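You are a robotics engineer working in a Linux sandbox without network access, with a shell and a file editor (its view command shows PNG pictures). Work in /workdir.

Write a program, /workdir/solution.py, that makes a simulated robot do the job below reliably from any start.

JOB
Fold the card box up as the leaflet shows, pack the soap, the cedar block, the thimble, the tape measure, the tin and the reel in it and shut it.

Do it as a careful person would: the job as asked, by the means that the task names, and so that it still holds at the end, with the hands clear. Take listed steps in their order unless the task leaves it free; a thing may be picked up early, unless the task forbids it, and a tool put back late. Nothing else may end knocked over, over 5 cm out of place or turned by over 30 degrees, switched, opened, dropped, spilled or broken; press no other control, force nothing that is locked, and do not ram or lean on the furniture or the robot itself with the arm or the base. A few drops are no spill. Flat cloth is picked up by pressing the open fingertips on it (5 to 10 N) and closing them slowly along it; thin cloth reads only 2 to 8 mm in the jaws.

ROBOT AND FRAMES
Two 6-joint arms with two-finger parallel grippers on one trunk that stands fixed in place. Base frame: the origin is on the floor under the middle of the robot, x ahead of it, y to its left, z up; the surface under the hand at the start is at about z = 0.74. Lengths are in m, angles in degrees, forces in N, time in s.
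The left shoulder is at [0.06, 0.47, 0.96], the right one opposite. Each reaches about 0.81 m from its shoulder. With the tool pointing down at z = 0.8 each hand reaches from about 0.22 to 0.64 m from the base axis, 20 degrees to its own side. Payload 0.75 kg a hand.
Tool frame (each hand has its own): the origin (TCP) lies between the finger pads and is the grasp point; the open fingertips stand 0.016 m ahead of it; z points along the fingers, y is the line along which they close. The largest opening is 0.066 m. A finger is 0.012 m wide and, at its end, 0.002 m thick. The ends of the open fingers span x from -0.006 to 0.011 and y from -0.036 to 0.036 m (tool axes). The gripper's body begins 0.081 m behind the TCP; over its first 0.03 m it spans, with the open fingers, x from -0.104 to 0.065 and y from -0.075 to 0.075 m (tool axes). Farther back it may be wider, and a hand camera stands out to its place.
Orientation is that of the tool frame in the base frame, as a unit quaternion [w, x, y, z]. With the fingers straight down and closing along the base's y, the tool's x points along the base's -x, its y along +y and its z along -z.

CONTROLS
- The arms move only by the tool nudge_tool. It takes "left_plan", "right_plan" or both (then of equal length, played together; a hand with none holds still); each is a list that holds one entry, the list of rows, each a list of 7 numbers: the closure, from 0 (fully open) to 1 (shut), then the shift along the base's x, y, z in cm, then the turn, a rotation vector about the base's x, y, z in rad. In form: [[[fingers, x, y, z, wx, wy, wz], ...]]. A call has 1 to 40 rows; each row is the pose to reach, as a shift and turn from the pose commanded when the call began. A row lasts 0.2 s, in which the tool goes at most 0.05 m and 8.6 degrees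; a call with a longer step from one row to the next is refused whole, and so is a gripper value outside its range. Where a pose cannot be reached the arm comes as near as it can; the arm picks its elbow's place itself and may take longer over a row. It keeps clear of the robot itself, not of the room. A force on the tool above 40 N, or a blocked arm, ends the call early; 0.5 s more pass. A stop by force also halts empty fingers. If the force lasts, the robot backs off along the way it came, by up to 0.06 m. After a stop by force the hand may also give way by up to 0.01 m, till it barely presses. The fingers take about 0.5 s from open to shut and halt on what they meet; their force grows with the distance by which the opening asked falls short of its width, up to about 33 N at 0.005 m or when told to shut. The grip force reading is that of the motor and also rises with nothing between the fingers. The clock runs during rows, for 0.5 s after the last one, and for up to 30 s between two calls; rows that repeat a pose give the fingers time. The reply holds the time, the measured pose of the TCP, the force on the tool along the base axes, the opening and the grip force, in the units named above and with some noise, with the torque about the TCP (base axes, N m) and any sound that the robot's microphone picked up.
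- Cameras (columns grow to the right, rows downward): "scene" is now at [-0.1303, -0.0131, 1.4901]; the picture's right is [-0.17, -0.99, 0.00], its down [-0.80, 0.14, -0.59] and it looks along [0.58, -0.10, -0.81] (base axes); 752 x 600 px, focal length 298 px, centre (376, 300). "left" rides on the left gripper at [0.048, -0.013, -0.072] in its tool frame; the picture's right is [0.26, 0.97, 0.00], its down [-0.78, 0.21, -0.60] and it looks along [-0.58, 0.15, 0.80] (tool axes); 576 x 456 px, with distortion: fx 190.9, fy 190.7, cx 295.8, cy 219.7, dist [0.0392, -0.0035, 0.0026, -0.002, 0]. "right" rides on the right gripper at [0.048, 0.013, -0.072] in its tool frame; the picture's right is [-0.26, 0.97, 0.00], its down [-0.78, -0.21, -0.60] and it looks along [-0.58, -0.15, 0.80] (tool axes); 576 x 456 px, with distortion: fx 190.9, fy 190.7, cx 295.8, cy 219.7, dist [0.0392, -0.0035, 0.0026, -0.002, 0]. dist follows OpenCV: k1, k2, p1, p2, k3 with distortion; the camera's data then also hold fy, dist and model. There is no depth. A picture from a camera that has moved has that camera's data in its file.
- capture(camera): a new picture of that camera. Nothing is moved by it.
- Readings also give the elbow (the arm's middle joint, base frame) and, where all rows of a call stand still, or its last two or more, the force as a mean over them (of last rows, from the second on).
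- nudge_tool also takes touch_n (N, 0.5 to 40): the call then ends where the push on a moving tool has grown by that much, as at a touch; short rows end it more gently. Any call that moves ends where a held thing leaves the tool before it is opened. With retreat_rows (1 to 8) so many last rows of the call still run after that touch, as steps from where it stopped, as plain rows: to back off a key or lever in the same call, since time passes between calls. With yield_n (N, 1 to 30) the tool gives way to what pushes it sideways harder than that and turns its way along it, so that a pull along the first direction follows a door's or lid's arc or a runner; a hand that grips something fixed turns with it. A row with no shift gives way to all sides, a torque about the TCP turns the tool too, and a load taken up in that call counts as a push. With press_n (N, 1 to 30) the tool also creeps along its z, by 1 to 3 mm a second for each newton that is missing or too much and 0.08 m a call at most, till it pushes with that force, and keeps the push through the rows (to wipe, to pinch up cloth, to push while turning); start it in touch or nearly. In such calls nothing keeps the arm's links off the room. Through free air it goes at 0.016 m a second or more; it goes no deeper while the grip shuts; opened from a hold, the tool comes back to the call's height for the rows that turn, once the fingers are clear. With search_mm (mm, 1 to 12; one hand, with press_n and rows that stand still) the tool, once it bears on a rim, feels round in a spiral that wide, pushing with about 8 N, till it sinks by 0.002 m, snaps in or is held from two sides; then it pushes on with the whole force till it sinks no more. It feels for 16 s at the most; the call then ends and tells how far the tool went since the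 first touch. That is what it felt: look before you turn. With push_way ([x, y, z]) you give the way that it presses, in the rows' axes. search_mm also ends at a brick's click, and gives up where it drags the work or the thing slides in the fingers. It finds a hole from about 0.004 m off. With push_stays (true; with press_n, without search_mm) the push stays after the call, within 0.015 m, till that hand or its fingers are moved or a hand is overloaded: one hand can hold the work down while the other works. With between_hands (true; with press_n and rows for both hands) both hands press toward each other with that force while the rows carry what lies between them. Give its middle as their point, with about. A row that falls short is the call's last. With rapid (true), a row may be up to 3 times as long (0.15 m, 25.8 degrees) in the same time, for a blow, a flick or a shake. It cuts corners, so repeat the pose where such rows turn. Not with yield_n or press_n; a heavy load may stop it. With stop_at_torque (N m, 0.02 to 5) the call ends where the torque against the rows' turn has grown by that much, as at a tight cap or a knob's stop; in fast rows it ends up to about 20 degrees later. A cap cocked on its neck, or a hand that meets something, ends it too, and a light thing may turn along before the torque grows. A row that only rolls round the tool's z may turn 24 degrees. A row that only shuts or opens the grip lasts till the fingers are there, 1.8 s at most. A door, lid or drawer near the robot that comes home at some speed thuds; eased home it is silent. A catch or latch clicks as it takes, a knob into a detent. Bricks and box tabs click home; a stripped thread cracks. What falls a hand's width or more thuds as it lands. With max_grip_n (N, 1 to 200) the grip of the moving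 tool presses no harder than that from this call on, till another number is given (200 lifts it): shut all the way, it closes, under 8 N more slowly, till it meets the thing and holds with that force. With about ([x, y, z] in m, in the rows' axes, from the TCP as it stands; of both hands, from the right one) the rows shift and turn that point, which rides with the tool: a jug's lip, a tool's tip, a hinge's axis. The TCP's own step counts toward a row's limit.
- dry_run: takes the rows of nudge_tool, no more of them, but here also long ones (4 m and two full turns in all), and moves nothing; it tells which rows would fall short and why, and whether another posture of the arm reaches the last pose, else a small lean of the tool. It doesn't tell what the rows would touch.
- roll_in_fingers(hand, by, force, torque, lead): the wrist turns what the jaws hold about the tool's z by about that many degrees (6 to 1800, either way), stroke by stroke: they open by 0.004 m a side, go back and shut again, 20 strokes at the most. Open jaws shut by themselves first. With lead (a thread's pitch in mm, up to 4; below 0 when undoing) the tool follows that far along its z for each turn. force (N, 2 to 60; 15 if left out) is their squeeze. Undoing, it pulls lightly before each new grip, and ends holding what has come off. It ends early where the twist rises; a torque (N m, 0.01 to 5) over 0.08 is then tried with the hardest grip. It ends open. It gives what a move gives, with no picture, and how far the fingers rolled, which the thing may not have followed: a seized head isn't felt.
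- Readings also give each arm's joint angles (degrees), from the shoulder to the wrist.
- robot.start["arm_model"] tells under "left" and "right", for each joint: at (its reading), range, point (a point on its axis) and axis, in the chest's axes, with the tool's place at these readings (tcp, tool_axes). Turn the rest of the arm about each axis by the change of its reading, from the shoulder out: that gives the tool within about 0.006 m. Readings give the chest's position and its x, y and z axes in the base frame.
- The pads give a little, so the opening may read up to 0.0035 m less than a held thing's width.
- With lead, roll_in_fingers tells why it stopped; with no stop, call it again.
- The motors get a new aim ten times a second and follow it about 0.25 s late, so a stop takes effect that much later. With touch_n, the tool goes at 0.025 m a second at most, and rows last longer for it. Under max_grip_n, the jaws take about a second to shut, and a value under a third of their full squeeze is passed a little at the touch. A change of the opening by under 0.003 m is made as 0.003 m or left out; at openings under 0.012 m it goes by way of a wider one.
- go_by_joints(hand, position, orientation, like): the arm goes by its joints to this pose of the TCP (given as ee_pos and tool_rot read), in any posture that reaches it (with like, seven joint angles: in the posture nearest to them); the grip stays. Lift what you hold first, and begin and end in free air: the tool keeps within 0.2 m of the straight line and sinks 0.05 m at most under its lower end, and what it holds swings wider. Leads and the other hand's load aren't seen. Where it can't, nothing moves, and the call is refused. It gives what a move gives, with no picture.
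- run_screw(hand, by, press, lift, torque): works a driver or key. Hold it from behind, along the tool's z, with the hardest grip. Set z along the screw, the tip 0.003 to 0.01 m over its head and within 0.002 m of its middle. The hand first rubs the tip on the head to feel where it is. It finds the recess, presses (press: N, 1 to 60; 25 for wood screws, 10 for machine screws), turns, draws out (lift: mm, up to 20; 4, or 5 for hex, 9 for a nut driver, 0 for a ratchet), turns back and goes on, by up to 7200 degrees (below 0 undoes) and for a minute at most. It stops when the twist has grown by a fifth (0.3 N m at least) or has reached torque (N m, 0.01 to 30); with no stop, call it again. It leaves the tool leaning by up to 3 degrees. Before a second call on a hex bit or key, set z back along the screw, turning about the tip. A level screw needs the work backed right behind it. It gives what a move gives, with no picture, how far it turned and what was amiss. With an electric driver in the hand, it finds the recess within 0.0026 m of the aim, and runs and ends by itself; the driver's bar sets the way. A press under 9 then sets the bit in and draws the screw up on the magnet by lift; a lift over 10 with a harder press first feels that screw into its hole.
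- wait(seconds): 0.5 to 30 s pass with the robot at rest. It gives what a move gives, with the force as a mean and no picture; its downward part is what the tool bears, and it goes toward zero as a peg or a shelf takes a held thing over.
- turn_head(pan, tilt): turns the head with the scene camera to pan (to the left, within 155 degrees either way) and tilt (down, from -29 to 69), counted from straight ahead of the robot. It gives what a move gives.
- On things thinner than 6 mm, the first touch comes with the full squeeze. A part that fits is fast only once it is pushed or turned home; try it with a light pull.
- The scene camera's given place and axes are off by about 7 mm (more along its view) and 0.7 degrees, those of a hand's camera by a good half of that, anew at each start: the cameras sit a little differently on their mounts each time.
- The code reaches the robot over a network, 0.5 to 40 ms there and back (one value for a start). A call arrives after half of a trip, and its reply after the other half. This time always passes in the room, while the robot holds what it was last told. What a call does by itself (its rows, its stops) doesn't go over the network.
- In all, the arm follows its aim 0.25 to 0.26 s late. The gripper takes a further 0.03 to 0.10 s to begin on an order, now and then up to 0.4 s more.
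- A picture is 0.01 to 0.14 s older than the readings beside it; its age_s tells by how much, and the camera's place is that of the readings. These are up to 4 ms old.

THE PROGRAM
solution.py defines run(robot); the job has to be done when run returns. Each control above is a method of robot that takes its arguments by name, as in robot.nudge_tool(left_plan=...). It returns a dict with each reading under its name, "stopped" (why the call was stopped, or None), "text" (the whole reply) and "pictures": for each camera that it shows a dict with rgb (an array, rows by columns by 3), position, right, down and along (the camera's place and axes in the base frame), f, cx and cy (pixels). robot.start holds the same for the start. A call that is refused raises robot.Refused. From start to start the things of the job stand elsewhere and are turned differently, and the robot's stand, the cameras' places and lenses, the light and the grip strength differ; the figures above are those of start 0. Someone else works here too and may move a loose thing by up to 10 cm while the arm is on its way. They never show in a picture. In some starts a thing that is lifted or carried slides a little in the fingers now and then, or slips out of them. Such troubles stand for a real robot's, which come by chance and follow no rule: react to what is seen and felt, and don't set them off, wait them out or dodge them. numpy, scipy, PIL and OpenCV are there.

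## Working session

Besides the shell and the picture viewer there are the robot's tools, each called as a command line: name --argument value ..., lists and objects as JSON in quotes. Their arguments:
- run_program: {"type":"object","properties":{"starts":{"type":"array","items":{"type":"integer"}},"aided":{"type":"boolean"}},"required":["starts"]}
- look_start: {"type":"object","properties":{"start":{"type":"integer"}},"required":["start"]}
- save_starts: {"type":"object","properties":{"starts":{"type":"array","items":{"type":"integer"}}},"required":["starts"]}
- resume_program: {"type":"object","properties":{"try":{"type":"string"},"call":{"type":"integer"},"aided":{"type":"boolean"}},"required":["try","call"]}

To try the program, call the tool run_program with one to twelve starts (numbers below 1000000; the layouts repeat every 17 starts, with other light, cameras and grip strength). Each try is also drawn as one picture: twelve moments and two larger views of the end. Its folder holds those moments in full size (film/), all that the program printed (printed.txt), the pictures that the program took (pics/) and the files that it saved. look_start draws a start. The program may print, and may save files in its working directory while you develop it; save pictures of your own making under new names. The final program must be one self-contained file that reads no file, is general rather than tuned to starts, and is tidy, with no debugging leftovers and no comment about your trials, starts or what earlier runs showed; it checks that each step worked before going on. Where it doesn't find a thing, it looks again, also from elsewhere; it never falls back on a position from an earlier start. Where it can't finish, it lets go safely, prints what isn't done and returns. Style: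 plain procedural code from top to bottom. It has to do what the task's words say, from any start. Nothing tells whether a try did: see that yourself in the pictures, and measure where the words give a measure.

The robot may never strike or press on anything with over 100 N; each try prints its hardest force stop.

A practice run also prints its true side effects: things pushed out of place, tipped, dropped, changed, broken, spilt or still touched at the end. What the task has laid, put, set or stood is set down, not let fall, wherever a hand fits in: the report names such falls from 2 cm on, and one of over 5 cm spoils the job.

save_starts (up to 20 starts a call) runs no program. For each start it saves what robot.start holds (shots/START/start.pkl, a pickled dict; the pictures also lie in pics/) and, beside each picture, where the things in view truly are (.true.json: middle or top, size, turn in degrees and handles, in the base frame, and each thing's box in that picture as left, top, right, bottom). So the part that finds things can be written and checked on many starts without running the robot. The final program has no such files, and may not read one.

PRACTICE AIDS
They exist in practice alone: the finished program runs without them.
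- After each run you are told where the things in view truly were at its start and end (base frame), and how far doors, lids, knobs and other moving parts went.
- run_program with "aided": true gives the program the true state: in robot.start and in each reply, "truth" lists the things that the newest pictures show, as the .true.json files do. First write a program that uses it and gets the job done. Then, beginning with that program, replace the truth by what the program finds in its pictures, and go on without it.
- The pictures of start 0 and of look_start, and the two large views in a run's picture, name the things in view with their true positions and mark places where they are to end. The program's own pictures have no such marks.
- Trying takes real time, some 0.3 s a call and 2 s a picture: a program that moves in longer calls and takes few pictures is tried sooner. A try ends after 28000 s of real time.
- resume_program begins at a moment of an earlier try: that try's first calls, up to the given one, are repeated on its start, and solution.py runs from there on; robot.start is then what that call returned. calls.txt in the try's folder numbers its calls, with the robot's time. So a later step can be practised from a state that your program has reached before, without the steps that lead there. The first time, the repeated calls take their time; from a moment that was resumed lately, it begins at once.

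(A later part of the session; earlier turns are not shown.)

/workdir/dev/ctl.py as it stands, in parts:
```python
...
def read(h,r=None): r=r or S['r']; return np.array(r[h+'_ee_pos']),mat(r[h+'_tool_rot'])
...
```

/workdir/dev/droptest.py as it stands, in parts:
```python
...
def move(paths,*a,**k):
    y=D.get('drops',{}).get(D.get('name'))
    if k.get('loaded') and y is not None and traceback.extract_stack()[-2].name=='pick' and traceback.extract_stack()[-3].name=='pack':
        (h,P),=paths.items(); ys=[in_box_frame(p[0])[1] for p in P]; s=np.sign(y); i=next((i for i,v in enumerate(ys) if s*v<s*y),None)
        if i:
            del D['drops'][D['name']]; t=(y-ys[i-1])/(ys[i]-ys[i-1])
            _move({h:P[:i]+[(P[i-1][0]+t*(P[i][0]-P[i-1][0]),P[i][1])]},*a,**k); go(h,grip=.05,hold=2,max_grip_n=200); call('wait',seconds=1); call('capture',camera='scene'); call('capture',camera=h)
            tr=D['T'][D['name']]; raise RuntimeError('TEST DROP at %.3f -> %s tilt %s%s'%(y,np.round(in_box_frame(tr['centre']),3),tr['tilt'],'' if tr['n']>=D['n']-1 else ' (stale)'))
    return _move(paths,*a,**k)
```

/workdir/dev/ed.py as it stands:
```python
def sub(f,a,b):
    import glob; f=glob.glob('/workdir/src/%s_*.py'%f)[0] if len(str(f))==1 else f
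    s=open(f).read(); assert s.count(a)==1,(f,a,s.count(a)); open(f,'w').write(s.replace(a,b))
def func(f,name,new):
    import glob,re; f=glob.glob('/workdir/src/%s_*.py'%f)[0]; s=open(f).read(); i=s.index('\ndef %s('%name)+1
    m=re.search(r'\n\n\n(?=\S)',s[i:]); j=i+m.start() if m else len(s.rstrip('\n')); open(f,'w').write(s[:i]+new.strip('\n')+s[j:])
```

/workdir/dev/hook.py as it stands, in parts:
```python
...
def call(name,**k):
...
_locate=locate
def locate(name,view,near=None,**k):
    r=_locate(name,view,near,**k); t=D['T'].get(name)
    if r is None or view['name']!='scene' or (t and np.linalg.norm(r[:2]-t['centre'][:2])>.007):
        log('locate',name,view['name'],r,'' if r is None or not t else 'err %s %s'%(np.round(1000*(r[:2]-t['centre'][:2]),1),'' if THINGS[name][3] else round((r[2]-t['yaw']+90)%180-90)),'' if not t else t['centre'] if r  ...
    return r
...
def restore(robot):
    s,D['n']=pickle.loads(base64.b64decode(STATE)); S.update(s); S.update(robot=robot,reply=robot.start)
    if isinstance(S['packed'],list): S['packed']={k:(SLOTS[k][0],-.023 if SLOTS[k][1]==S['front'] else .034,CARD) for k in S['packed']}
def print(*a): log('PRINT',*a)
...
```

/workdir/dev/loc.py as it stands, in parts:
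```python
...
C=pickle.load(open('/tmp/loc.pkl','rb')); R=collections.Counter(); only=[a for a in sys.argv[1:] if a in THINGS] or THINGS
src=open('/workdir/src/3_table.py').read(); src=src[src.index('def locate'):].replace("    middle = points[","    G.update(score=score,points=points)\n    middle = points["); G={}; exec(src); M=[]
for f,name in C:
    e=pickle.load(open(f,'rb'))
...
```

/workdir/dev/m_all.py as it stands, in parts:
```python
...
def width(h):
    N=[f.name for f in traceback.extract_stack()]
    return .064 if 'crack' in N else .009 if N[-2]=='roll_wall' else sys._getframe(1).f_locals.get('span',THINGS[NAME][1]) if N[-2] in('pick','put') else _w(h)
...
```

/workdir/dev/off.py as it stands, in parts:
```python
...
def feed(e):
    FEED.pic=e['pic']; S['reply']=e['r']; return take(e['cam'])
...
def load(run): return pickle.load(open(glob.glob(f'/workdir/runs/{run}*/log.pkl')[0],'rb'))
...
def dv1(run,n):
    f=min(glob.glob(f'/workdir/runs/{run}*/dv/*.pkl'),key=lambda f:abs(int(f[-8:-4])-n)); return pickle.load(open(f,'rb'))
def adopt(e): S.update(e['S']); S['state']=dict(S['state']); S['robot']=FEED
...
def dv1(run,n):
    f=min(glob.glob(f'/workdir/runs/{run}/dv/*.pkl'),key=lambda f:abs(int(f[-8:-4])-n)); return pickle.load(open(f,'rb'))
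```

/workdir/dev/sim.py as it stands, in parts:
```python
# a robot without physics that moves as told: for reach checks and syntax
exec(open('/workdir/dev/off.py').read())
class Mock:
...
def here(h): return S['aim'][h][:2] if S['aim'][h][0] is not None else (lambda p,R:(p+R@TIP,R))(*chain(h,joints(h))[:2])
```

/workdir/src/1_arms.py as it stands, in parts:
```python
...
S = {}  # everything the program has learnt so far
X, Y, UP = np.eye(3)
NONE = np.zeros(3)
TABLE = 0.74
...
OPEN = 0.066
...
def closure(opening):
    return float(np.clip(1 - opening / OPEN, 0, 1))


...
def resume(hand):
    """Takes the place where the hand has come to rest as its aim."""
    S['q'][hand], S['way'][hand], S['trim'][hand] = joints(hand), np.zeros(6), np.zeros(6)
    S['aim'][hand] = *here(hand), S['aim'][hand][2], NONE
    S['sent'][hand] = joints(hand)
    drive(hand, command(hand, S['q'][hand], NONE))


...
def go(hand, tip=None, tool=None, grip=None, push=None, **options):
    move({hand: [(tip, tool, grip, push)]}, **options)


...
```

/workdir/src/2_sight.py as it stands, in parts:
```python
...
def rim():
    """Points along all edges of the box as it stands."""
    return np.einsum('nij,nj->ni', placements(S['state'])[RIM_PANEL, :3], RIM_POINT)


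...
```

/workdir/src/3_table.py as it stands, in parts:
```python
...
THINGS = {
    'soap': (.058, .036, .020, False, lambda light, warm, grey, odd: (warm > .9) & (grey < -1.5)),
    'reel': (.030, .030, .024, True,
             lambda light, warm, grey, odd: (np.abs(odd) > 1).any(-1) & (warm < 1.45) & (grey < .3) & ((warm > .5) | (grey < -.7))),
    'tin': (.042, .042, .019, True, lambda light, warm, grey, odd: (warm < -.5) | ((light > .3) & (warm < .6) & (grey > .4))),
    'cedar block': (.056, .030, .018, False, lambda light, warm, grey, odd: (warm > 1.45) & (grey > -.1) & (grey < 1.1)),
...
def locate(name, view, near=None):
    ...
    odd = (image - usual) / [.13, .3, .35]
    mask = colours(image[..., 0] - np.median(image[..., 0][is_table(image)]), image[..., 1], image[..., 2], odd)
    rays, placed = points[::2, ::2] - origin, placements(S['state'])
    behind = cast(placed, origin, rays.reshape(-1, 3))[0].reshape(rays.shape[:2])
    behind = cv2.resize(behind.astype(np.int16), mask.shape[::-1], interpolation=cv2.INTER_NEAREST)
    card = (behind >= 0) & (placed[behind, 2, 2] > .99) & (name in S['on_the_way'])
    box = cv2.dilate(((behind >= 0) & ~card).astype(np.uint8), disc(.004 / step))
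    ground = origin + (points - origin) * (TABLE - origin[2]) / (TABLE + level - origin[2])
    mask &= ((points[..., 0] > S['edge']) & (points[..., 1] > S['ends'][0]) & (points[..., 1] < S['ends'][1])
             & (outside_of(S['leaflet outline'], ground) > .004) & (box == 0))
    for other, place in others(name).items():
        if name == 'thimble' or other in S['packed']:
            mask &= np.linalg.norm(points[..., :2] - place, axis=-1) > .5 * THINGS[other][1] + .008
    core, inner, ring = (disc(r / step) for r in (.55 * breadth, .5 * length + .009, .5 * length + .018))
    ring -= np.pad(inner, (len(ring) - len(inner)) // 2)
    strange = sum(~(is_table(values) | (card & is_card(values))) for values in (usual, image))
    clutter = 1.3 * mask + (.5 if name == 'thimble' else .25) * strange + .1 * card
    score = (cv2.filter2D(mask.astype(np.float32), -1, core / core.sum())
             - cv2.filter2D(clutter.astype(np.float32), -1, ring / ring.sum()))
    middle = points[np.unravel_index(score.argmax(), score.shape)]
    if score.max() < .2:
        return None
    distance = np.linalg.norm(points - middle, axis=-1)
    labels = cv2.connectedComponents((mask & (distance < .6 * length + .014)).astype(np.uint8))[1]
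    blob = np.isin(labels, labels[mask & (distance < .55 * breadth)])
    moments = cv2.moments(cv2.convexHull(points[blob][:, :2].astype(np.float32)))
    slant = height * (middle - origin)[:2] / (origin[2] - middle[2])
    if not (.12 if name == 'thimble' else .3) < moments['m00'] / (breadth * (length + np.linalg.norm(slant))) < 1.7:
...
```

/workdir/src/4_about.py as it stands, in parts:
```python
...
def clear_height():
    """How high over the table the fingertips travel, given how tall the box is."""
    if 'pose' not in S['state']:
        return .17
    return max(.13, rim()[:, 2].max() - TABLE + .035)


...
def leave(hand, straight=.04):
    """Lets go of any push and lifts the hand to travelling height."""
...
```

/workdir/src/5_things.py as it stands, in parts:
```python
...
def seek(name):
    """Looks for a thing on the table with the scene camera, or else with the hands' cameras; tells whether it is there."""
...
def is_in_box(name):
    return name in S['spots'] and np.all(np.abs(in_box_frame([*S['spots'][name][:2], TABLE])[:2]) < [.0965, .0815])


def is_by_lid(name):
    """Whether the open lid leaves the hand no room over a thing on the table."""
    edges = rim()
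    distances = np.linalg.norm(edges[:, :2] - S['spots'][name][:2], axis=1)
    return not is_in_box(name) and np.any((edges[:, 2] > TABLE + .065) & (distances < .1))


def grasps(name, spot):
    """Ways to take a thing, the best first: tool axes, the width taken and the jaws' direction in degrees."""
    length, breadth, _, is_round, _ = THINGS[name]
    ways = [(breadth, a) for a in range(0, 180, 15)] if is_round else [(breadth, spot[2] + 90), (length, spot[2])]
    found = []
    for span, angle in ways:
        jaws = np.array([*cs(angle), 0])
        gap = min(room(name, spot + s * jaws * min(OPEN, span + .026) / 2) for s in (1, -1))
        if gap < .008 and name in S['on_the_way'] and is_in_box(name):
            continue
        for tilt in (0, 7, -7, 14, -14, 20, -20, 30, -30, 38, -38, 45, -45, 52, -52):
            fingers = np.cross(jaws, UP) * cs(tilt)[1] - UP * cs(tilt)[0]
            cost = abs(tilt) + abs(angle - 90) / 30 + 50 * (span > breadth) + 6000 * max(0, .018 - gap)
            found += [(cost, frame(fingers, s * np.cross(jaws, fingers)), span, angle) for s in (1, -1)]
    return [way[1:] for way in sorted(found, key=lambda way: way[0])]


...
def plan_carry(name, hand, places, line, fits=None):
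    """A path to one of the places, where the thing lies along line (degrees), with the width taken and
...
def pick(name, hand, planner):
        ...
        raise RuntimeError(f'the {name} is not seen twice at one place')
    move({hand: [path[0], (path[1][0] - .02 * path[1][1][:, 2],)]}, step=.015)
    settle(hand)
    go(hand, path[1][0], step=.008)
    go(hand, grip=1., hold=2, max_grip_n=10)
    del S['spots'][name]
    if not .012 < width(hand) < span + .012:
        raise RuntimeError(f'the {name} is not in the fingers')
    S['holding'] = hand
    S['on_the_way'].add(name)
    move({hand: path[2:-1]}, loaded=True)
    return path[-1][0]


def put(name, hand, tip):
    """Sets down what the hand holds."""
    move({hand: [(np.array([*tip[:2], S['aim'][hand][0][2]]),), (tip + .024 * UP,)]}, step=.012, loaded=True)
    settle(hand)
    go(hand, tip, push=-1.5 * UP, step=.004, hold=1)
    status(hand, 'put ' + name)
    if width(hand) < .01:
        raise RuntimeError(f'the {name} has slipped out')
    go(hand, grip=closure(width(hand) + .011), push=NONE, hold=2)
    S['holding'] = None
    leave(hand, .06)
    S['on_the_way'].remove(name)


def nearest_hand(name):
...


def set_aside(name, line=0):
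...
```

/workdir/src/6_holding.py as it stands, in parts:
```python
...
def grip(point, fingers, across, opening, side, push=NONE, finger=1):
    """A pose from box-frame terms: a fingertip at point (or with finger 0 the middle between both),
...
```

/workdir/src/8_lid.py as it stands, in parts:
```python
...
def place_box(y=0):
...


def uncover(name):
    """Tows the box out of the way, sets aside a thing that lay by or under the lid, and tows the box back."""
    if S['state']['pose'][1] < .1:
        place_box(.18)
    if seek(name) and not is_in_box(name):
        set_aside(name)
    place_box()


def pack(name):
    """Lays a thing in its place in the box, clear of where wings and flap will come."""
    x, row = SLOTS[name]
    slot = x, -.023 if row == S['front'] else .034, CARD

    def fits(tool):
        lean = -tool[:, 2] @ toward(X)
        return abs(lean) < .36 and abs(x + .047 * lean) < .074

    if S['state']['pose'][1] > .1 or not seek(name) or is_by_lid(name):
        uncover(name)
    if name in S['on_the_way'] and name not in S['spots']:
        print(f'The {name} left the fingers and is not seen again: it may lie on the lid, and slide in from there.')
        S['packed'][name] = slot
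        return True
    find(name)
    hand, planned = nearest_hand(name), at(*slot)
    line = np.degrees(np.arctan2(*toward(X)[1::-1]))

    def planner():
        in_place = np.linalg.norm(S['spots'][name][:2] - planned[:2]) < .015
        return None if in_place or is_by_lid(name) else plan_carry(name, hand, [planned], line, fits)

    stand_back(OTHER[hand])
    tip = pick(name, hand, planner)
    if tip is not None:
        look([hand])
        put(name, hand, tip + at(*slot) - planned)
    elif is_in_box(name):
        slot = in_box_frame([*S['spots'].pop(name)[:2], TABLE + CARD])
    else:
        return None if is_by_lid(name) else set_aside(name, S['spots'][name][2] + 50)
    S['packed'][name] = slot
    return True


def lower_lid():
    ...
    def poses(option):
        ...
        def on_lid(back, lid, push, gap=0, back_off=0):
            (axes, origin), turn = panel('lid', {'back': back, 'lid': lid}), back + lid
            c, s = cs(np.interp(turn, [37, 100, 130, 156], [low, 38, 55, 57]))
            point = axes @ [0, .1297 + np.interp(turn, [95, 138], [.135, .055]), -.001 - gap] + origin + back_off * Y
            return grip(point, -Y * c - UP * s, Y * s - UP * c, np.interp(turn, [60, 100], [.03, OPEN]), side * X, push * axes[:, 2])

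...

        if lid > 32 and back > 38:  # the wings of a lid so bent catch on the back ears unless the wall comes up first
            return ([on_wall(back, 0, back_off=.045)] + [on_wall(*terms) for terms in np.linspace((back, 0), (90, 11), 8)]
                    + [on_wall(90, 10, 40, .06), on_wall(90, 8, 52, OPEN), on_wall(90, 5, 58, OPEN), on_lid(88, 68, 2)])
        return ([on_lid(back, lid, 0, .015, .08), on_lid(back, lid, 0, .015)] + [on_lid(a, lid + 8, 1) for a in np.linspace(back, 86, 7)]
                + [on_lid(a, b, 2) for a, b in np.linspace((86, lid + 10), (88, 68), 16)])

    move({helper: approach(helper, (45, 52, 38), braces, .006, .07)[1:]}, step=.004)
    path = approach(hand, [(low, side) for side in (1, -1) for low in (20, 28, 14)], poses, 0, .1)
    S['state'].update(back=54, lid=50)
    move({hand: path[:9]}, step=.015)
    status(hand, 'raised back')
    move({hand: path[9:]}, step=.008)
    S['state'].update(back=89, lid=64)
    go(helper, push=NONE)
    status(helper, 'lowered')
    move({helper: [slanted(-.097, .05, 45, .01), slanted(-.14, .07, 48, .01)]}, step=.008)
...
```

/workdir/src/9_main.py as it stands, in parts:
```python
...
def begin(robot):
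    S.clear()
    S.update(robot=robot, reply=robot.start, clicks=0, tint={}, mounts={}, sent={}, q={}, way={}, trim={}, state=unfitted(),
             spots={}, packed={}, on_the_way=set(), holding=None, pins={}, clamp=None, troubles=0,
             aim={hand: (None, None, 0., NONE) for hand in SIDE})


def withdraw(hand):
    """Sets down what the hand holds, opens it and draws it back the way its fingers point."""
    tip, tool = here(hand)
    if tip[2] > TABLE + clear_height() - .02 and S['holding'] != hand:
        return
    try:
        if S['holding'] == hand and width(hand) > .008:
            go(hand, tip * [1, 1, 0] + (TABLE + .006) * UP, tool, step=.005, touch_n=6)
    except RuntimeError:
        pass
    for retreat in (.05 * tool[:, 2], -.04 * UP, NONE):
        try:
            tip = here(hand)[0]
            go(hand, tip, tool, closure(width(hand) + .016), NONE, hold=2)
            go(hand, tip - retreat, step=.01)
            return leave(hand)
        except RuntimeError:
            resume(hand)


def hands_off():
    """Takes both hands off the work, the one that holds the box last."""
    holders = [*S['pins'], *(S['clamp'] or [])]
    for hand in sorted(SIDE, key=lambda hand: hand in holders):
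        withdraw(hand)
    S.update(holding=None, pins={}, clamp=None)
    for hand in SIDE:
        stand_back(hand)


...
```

```bash
cd /workdir; python3 - <<'E'
exec(open('dev/ed.py').read())
func(5,'is_by_lid','''
def is_hemmed_in(name):
    """Whether a wall or the open lid leaves the hand no room at a thing on the table."""
    edges = rim()
    needed = np.interp(edges[:, 2] - TABLE, [.01, .02, .06, .07], [0, *[THINGS[name][0] / 2 + .02] * 2, .1])
    return not is_in_box(name) and np.any(np.linalg.norm(edges[:, :2] - S['spots'][name][:2], axis=1) < needed)
''')
sub(5,"        if gap < .008 and name in S['on_the_way'] and is_in_box(name):","        if gap < .008 and is_in_box(name):")
sub(5,"    S['holding'] = hand\n","    S['holding'][hand] = path[1]\n")
sub(5,"    S['holding'] = None\n","    del S['holding'][hand]\n")
sub(3,"    mask &= ((points[..., 0] > S['edge']) & (points[..., 1] > S['ends'][0]) & (points[..., 1] < S['ends'][1])\n",
      "    mask &= ((points[..., :2] > [S['edge'], S['ends'][0]]).all(-1) & (points[..., :2] < [S['edge'] + .55, S['ends'][1]]).all(-1)\n")
func(8,'uncover','''
def uncover(name):
    """Tows the box away from a thing that lies too close to it or under the lid, sets that aside and tows the box back."""
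    if abs(S['state']['pose'][1]) < .04:
        place_box(-.07 if name in S['spots'] and nearest_hand(name) == S['front'] else .18)
    if seek(name) and not is_in_box(name):
        set_aside(name)
    place_box()
''')
sub(8,"""    if S['state']['pose'][1] > .1 or not seek(name) or is_by_lid(name):
        uncover(name)
    if name in S['on_the_way'] and name not in S['spots']:
        print(f'The {name} left the fingers and is not seen again: it may lie on the lid, and slide in from there.')
""","""    if abs(S['state']['pose'][1]) > .04 or not seek(name) or is_hemmed_in(name):
        uncover(name)
    if name in S['on_the_way'] and (name not in S['spots'] or S['troubles'] > 4):
        print(f'The {name} left the fingers and was not taken up again: it is in the box only if it slides in from the lid.')
        S['spots'].pop(name, None)
""")
sub(8,"""        in_place = np.linalg.norm(S['spots'][name][:2] - planned[:2]) < .015
        return None if in_place or is_by_lid(name) else plan_carry(name, hand, [planned], line, fits)
""","""        stays = is_in_box(name) and (S['troubles'] > 1 or np.linalg.norm(S['spots'][name][:2] - planned[:2]) < .015)
        return None if stays or is_hemmed_in(name) else plan_carry(name, hand, [planned], line, fits)
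""")
sub(8,"return None if is_by_lid(name) else","return None if is_hemmed_in(name) else")
sub(8,"""            return grip(point, -Y * c - UP * s, Y * s - UP * c, np.interp(turn, [60, 100], [.03, OPEN]), side * X, push * axes[:, 2])""",
"""            opening = np.interp(turn, [15, 30, 60, 100], [.002, .03, .03, OPEN])
            return grip(point, -Y * c - UP * s, Y * s - UP * c, opening, side * X, push * axes[:, 2])""")
sub(8,"for low in (20, 28, 14)]","for low in (20, 28, 14, 35)]")
func(9,'withdraw','''
def withdraw(hand):
    """Puts back what the hand holds, opens it and draws it back the way its fingers point."""
    if hand in S['holding'] and width(hand) > .008:
        (tip, tool), level = S['holding'][hand], (TABLE + clear_height()) * UP
        try:
            move({hand: [(here(hand)[0] * [1, 1, 0] + level,), (tip * [1, 1, 0] + level, tool), (tip + .02 * UP,)]})
            go(hand, tip, step=.005)
        except RuntimeError:
            resume(hand)
    tip, tool = here(hand)
    if tip[2] > TABLE + clear_height() - .02:
        return
    for retreat in (.05 * tool[:, 2], -.04 * UP, NONE):
        try:
            tip = here(hand)[0]
            go(hand, tip, tool, closure(width(hand) + .016), NONE, hold=2)
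            go(hand, tip - retreat, step=.01)
            return leave(hand)
        except RuntimeError:
            resume(hand)
''')
sub(9,"on_the_way=set(), holding=None,","on_the_way=set(), holding={},")
sub(9,"S.update(holding=None, pins={}","S.update(holding={}, pins={}")
s=open('dev/droptest.py').read().replace("call('wait',seconds=1);","go(h,grip=1.,hold=2,max_grip_n=10);"); open('dev/droptest.py','w').write(s)
s=open('dev/hook.py').read().replace("    if isinstance(S['packed'],list)","    S['holding']=S['holding'] or {}\n    if isinstance(S['packed'],list)"); open('dev/hook.py','w').write(s)
E
grep -n "holding\|is_by_lid" src/*.py dev/sim.py | cut -c1-140
python3 - <<'E'
import pickle,glob,json
LAY=pickle.load(open('/workdir/dev/lay.pkl','rb')); m=[]
for st,(pose,front,edge,leaf) in LAY.items():
    T=json.load(open(glob.glob(f'/workdir/shots/{st}/pics/*scene.true.json')[0])); T=T if isinstance(T,list) else T.get('things',T)
    m.append(round(max(t['centre'][0] for t in T if t['name'] in('soap','reel','tin','cedar block','tape measure','thimble'))-edge,3))
print(m)
E
cat > /tmp/t.py <<'E'
exec(open('/workdir/dev/off.py').read())
for n in (662,670,685,666):
    e=dv1('103_start33',n); adopt(e); v=feed(e); src=open('/workdir/src/3_table.py').read(); exec(src[src.index('def locate'):].replace("    middle = points[","    G.update(score=score,points=points)\n    middle = points[")); G={}
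    r=locate('reel',v,np.array([.38,.048,0])); near=np.linalg.norm(G['points'][...,:2]-[.38,.048],axis=-1)<.03; print(n,r,G['score'][near].max(),G['score'][~near].max(),S['aim']['left'][0])
E
python3 /tmp/t.py; python3 dev/raw.py 3 .7 103_start33:659,662,666
```

```text
src/5_things.py:146:    S['holding'][hand] = path[1]
src/5_things.py:161:    del S['holding'][hand]
src/6_holding.py:1:# ---------------------------------------------------------------- holding and shifting the box
src/9_main.py:9:             spots={}, packed={}, on_the_way=set(), holding={}, pins={}, clamp=None, troubles=0,
src/9_main.py:15:    if hand in S['holding'] and width(hand) > .008:
src/9_main.py:16:        (tip, tool), level = S['holding'][hand], (TABLE + clear_height()) * UP
src/9_main.py:40:    S.update(holding={}, pins={}, clamp=None)
[np.float64(0.478), np.float64(0.397), np.float64(0.402), np.float64(0.413), np.float64(0.39), np.float64(0.376), np.float64(0.424), np.float64(0.366), np.float64(0.347), np.float64(0.328), np.float64(0.4), np.float64(0.463), np.float64(0.337), np.float64(0.461), np.float64(0.369), np.float64(0.336), np.float64(0.348)]
662 [ 0.33   0.017 95.154] 0.15993911 0.49614915 [0.381 0.05  0.836]
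670 [ 0.327  0.018 88.734] 0.16244155 0.31763774 [0.376 0.048 0.836]
685 [ 0.327  0.019 87.679] 0.17694041 0.3832745 [0.377 0.048 0.836]
666 [   0.378    0.048 -176.122] 0.49808857 0.3712045 [0.33  0.019 0.836]
```

```bash
cd /workdir && wc -l src/*.py && cat dev/fin.sh && cat dev/mk.sh && (time python3 dev/m_all.py 1 2>&1 | grep -E '^[0-9]')
```

```text
  251 src/1_arms.py
  386 src/2_sight.py
  126 src/3_table.py
  138 src/4_about.py
  191 src/5_things.py
  170 src/6_holding.py
  234 src/7_folding.py
  319 src/8_lid.py
   91 src/9_main.py
 1906 total
#!/bin/bash
# the final program: the sources without the status lines
cd /workdir; cat src/[1-9]_*.py | grep -v '^ *status(' > solution.py; python3 -m py_compile solution.py; wc -l solution.py
#!/bin/bash
# mk.sh [st.py] [more dev files] : (state) + sources + hook + given dev files -> solution.py
cd /workdir/dev; pre=; if [ "$1" = st.py ]; then pre=st.py; shift; fi; cat ../src/[1-9]_*.py $pre hook.py "$@" > ../solution.py; python3 -m py_compile ../solution.py
0 ok 1131 s 501 calls 4 0 cpu 3
1 ok 1139 s 500 calls 4 0 cpu 3
2 ok 1146 s 508 calls 4 0 cpu 4
3 ok 1165 s 523 calls 6 0 cpu 3
4 ok 1169 s 524 calls 5 0 cpu 3
5 ok 1155 s 512 calls 4 0 cpu 3
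6 ok 1113 s 490 calls 3 0 cpu 3
7 ok 1149 s 513 calls 5 0 cpu 3
8 ok 1112 s 491 calls 3 0 cpu 3
9 ok 1153 s 512 calls 4 0 cpu 3
10 ok 1120 s 492 calls 2 0 cpu 3
11 ok 1149 s 510 calls 4 1 cpu 3
12 ok 1143 s 512 calls 4 0 cpu 3
13 ok 1142 s 503 calls 3 1 cpu 4
14 ok 1114 s 491 calls 3 0 cpu 3
15 ok 1118 s 491 calls 3 0 cpu 2
16 ok 1138 s 501 calls 4 0 cpu 3
real	0m51.987s
user	0m50.818s
sys	0m0.124s
```

```bash
cd /workdir && cat src/6_holding.py src/9_main.py
```

```text
# ---------------------------------------------------------------- holding and shifting the box

# for each kind of crease: the hand whose camera measures it, its place along the box's y and its lean
VANTAGES = {'side': ('front', -.13, 0), 'front ear': ('front', -.13, 0), 'back ear': ('lid', .13, 0), 'front': ('front', -.17, 0),
            'back': ('lid', .17, 0), 'wing': ('lid', .17, 0), 'flap': ('front', .05, 1.1), 'lid': ('front', -.14, 1.3)}


def grip(point, fingers, across, opening, side, push=NONE, finger=1):
    """A pose from box-frame terms: a fingertip at point (or with finger 0 the middle between both),
    the other one further along across, the camera toward side."""
    fingers = unit(fingers)
    jaws = unit(across - fingers * (across @ fingers))
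    x = np.cross(jaws, fingers)
    tool = frame(toward(fingers), toward(x * np.sign(x @ side)))
    return at(*(point + finger * jaws * opening / 2)), tool, closure(opening), toward(push)


def inward(hand):
    """The way from a hand's side to the middle of the box."""
    return Y if hand == S['front'] else -Y


def watch(*creases):
    """Measures creases, with a hand's camera as near to the vantage of the first of them as the arm allows."""
    first = creases[0] if creases else 'front'
    role, y, lean = VANTAGES[first.removeprefix('near ').removeprefix('far ')]
    hand, height = S[role], clear_height()
    best = at(CREASES[first][1][0] if first.endswith('side') else 0, y, height + .04 * (height > .13))
    home, tool = np.array([.35, .3 * SIDE[hand], best[2]]), frame(lean * toward(inward(hand)) - UP, toward(-inward(hand)))
    tips = (tip for tip in np.linspace(best, home, 15) if posture(hand, [(tip, tool)], [0]) is not None)
    let_go(hand)
    jump(hand, next(tips, home), tool)
    go(hand, grip=.9)
    look([hand], creases)


def is_at(goal):
    return np.all(np.abs(S['state']['pose'] - goal) * (2 if S['troubles'] else 1) < [.007, .015, 3])


def pin(hand, x, distance, tilts, opening, press):
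    """Presses the fingertips on the flat card, at this x and this far toward the hand's side."""
    def poses(tilt):
        c, s = cs(tilt)
        tool = frame(np.array([0, -SIDE[hand] * s, -c]), SIDE[hand] * Y)
        return [(at(*(x * X + (CARD + .005 * s) * UP - distance * inward(hand))), tool, closure(opening))]

    if S['pins'].get(hand) != distance:
        let_go(hand)
        pose, = approach(hand, tilts, poses, .006, .07)
        go(hand, pose[0], push=-press * UP, step=.003)
        S['pins'][hand], S['press'] = distance, press


def let_go(hand):
    if S['clamp'] and S['clamp'][0] == hand:
        go(hand, push=NONE)
        go(hand, grip=.55, hold=2)
        S['clamp'] = None
    S['pins'].pop(hand, None)
    leave(hand, .07)


def slide(goal):
    """Slides the card under both hands' fingertips to the goal."""
    for _ in range(4):
        if is_at(goal):
            break
        for hand, distance in ((S['front'], .11), (S['lid'], .17)):
            pin(hand, 0, distance, (25, 15, 35, 45), .007, 7)
        start, paths = S['state']['pose'], {}
        for hand in SIDE:
            point = [*in_box_frame(S['aim'][hand][0]), 1]
            tips = [box_frame(start + t * (goal - start))[:3] @ point for t in np.linspace(0, 1, 7)]
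            pull = 2 * unit(tips[-1] - tips[0]) - 7 * UP
            paths[hand] = [(tip, None, None, pull) for tip in tips[1:]] + [(None, None, None, -7 * UP)]
        move(paths, step=.01)
        front, lid = (here(hand)[0] - S['aim'][hand][0] for hand in (S['front'], S['lid']))
        lag = .6 * front + .4 * lid
        S['state']['pose'] = goal + np.array([lag[0], SIDE[S['front']] * lag[1], np.degrees((lid - front)[0] / .28)])
        look(SIDE)


def hold_floor(hand, x=0):
    let_go(OTHER[hand])
    pin(hand, x, .055, (40, 30, 50, 20), .04, 18)


def braced(hand, path, **options):
    """Moves a hand while the other one, which holds the box, answers its sideways push."""
    answer = [(None, None, None, -S['press'] * UP - .7 * pose[3] * [1, 1, 0]) for pose in path]
    move({hand: path, OTHER[hand]: answer}, **options)


def wall_pose(angle, push=NONE, lift=0, opening=0):
    """The pose of the hand that clamps the near wall; lift tips the card up at the other hand's end."""
    hand, tilt = S['clamp']
    way = inward(hand)
    y, reach = (-.03, -.18) if hand == S['front'] else (.015, .3)
    axes, origin = panel('near side', {'near side': angle})
    pivot = np.array([.0965, reach, 0])
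    tipped = rot(np.cross(way, UP) * 2 * lift) @ rot(3 * lift * Y)
    point = tipped @ (axes @ [.118, y, CARD / 2] + origin - pivot) + pivot
    fingers = way * cs(tilt)[1] - axes[:, 0] * cs(tilt)[0]
    return grip(point, tipped @ fingers, tipped @ axes[:, 2], opening, -way, push, 0)


def clamp(hand):
    """Takes hold of the near wall."""
    def poses(tilt):
        S['clamp'] = hand, tilt
        return [wall_pose(max(78, S['state']['near side']), opening=.036), wall_pose(76, lift=.028), wall_pose(92)]

    if not S['clamp'] or S['clamp'][0] != hand:
        for either in SIDE:
            let_go(either)
        stand_back(OTHER[hand])
        approach(hand, (35, 30, 40, 25, 45, 20), poses, 0, .07)
        go(hand, grip=1., hold=4, max_grip_n=25)
        if not .001 < width(hand) < .006:
            raise RuntimeError('the near wall is not in the fingers')
        S['state']['near side'] = max(78, S['state']['near side'])


def press_wall(angle, press):
    S['press'], S['state']['near side'] = press, angle
    move({S['clamp'][0]: [wall_pose(angle, -press * UP)]}, step=.004, turn=3)


def tow(x, y, turn):
    """Takes the box by its near wall to this pose, or as near as the table's edge lets it, and presses it down."""
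    hand, goal = S['front'], np.array([max(x, S['edge'] + .11), y, turn])
    clamp(hand)
    for _ in range(3):
        start, path = S['state']['pose'], []
        for t in np.linspace(0, 1, 7):
            S['state']['pose'] = start + t * (goal - start)
            path.append(wall_pose(90, .5 * UP))
        S['state']['pose'] = start
        move({hand: path}, step=.012)
        settle(hand)
        S['state']['pose'] = goal
        look([hand])
        if is_at(goal):
            break
    press_wall(90, 12)


def present(options, poses, straight):
    """Tows the box to where the lid hand can follow a path, and takes that hand to the path's start."""
    def workable(pose):
        actual, S['state']['pose'] = S['state']['pose'], pose
        able = (posture(S['front'], [wall_pose(90)], S['q'][S['front']][3:4]) is not None
                and any(reachable(S['lid'], options, poses, straight)))
        S['state']['pose'] = actual
        return able

    clamp(S['front'])
    goals = (np.array([max(x, S['edge'] + .11), y, turn]) for x in (.42, .39, .45) for y in (.015, -.03, .06, -.07)
             for turn in (-20, -26, -13, -6, 2, -32, 9, -39))
    goals = (goal for goal in goals if workable(goal + [.003, 0, 1.5]) and workable(goal - [.003, 0, 1.5]))
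    while not workable(S['state']['pose']):
        goal = next(goals, None)
        if goal is None:
            raise RuntimeError('the lid is out of reach wherever the box stands')
        tow(*goal)
    press_wall(90, 12)
    return approach(S['lid'], options, poses, 0, straight)


# ---------------------------------------------------------------- the job

TROUBLES = RuntimeError, ValueError, cv2.error


def begin(robot):
    S.clear()
    S.update(robot=robot, reply=robot.start, clicks=0, tint={}, mounts={}, sent={}, q={}, way={}, trim={}, state=unfitted(),
             spots={}, packed={}, on_the_way=set(), holding={}, pins={}, clamp=None, troubles=0,
             aim={hand: (None, None, 0., NONE) for hand in SIDE})


def withdraw(hand):
    """Puts back what the hand holds, opens it and draws it back the way its fingers point."""
    if hand in S['holding'] and width(hand) > .008:
        (tip, tool), level = S['holding'][hand], (TABLE + clear_height()) * UP
        try:
            move({hand: [(here(hand)[0] * [1, 1, 0] + level,), (tip * [1, 1, 0] + level, tool), (tip + .02 * UP,)]})
            go(hand, tip, step=.005)
        except RuntimeError:
            resume(hand)
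    tip, tool = here(hand)
    if tip[2] > TABLE + clear_height() - .02:
        return
    for retreat in (.05 * tool[:, 2], -.04 * UP, NONE):
        try:
            tip = here(hand)[0]
            go(hand, tip, tool, closure(width(hand) + .016), NONE, hold=2)
            go(hand, tip - retreat, step=.01)
            return leave(hand)
        except RuntimeError:
            resume(hand)


def hands_off():
    """Takes both hands off the work, the one that holds the box last."""
    holders = [*S['pins'], *(S['clamp'] or [])]
    for hand in sorted(SIDE, key=lambda hand: hand in holders):
        withdraw(hand)
    S.update(holding={}, pins={}, clamp=None)
    for hand in SIDE:
        stand_back(hand)


def achieve(step, *arguments, angles={}):
    """Repeats a step till it tells of success or the creases have at least these angles."""
    name, troubled, S['troubles'] = ' '.join([step.__name__.replace('_', ' '), *arguments]), False, 0
    for tries_left in range(6, -1, -1):
        try:
            if troubled:
                hands_off()
                if step is not calibrate:
                    watch(*angles)
                troubled = False
            if angles and all(S['state'][crease] >= angle for crease, angle in angles.items()):
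                return
            if tries_left and step(*arguments):
                return
        except TROUBLES as trouble:
            print(f'{name}: {trouble}')
            troubled, S['troubles'] = True, S['troubles'] + 1
    raise RuntimeError(name)


def run(robot):
    begin(robot)
    try:
        achieve(calibrate)
        achieve(clear_table)
        for end in ENDS:
            achieve(fold_side, end, angles={end + ' side': 69})
        for ear in ('near back ear', 'far back ear', 'near front ear', 'far front ear'):
            achieve(fold_ear, ear, angles={ear: 70})
        achieve(fold_front, angles={'front': 35})
        achieve(roll_wall, angles={'front': 80, 'inner': 60})
        achieve(raise_lid, angles={'back': 30})
        for wing in ('near wing', 'far wing'):
            achieve(bend_wing, wing, angles={wing: 70})
            achieve(squeeze_wing, wing, angles={wing: 92})
        achieve(bend_flap, angles={'flap': 45})
        achieve(place_box)
        for name in SLOTS:
            achieve(pack, name)
        achieve(shut_lid, angles={'lid': 88, 'back': 86})
        print('The box is folded, packed and shut.')
    except RuntimeError as step:
        print(f'Not done: "{step}" and the steps after it.  Packed: {", ".join(S["packed"]) or "nothing"}.')
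    try:
        hands_off()
    except TROUBLES as trouble:
        print(f'The hands are not back at rest: {trouble}')
```

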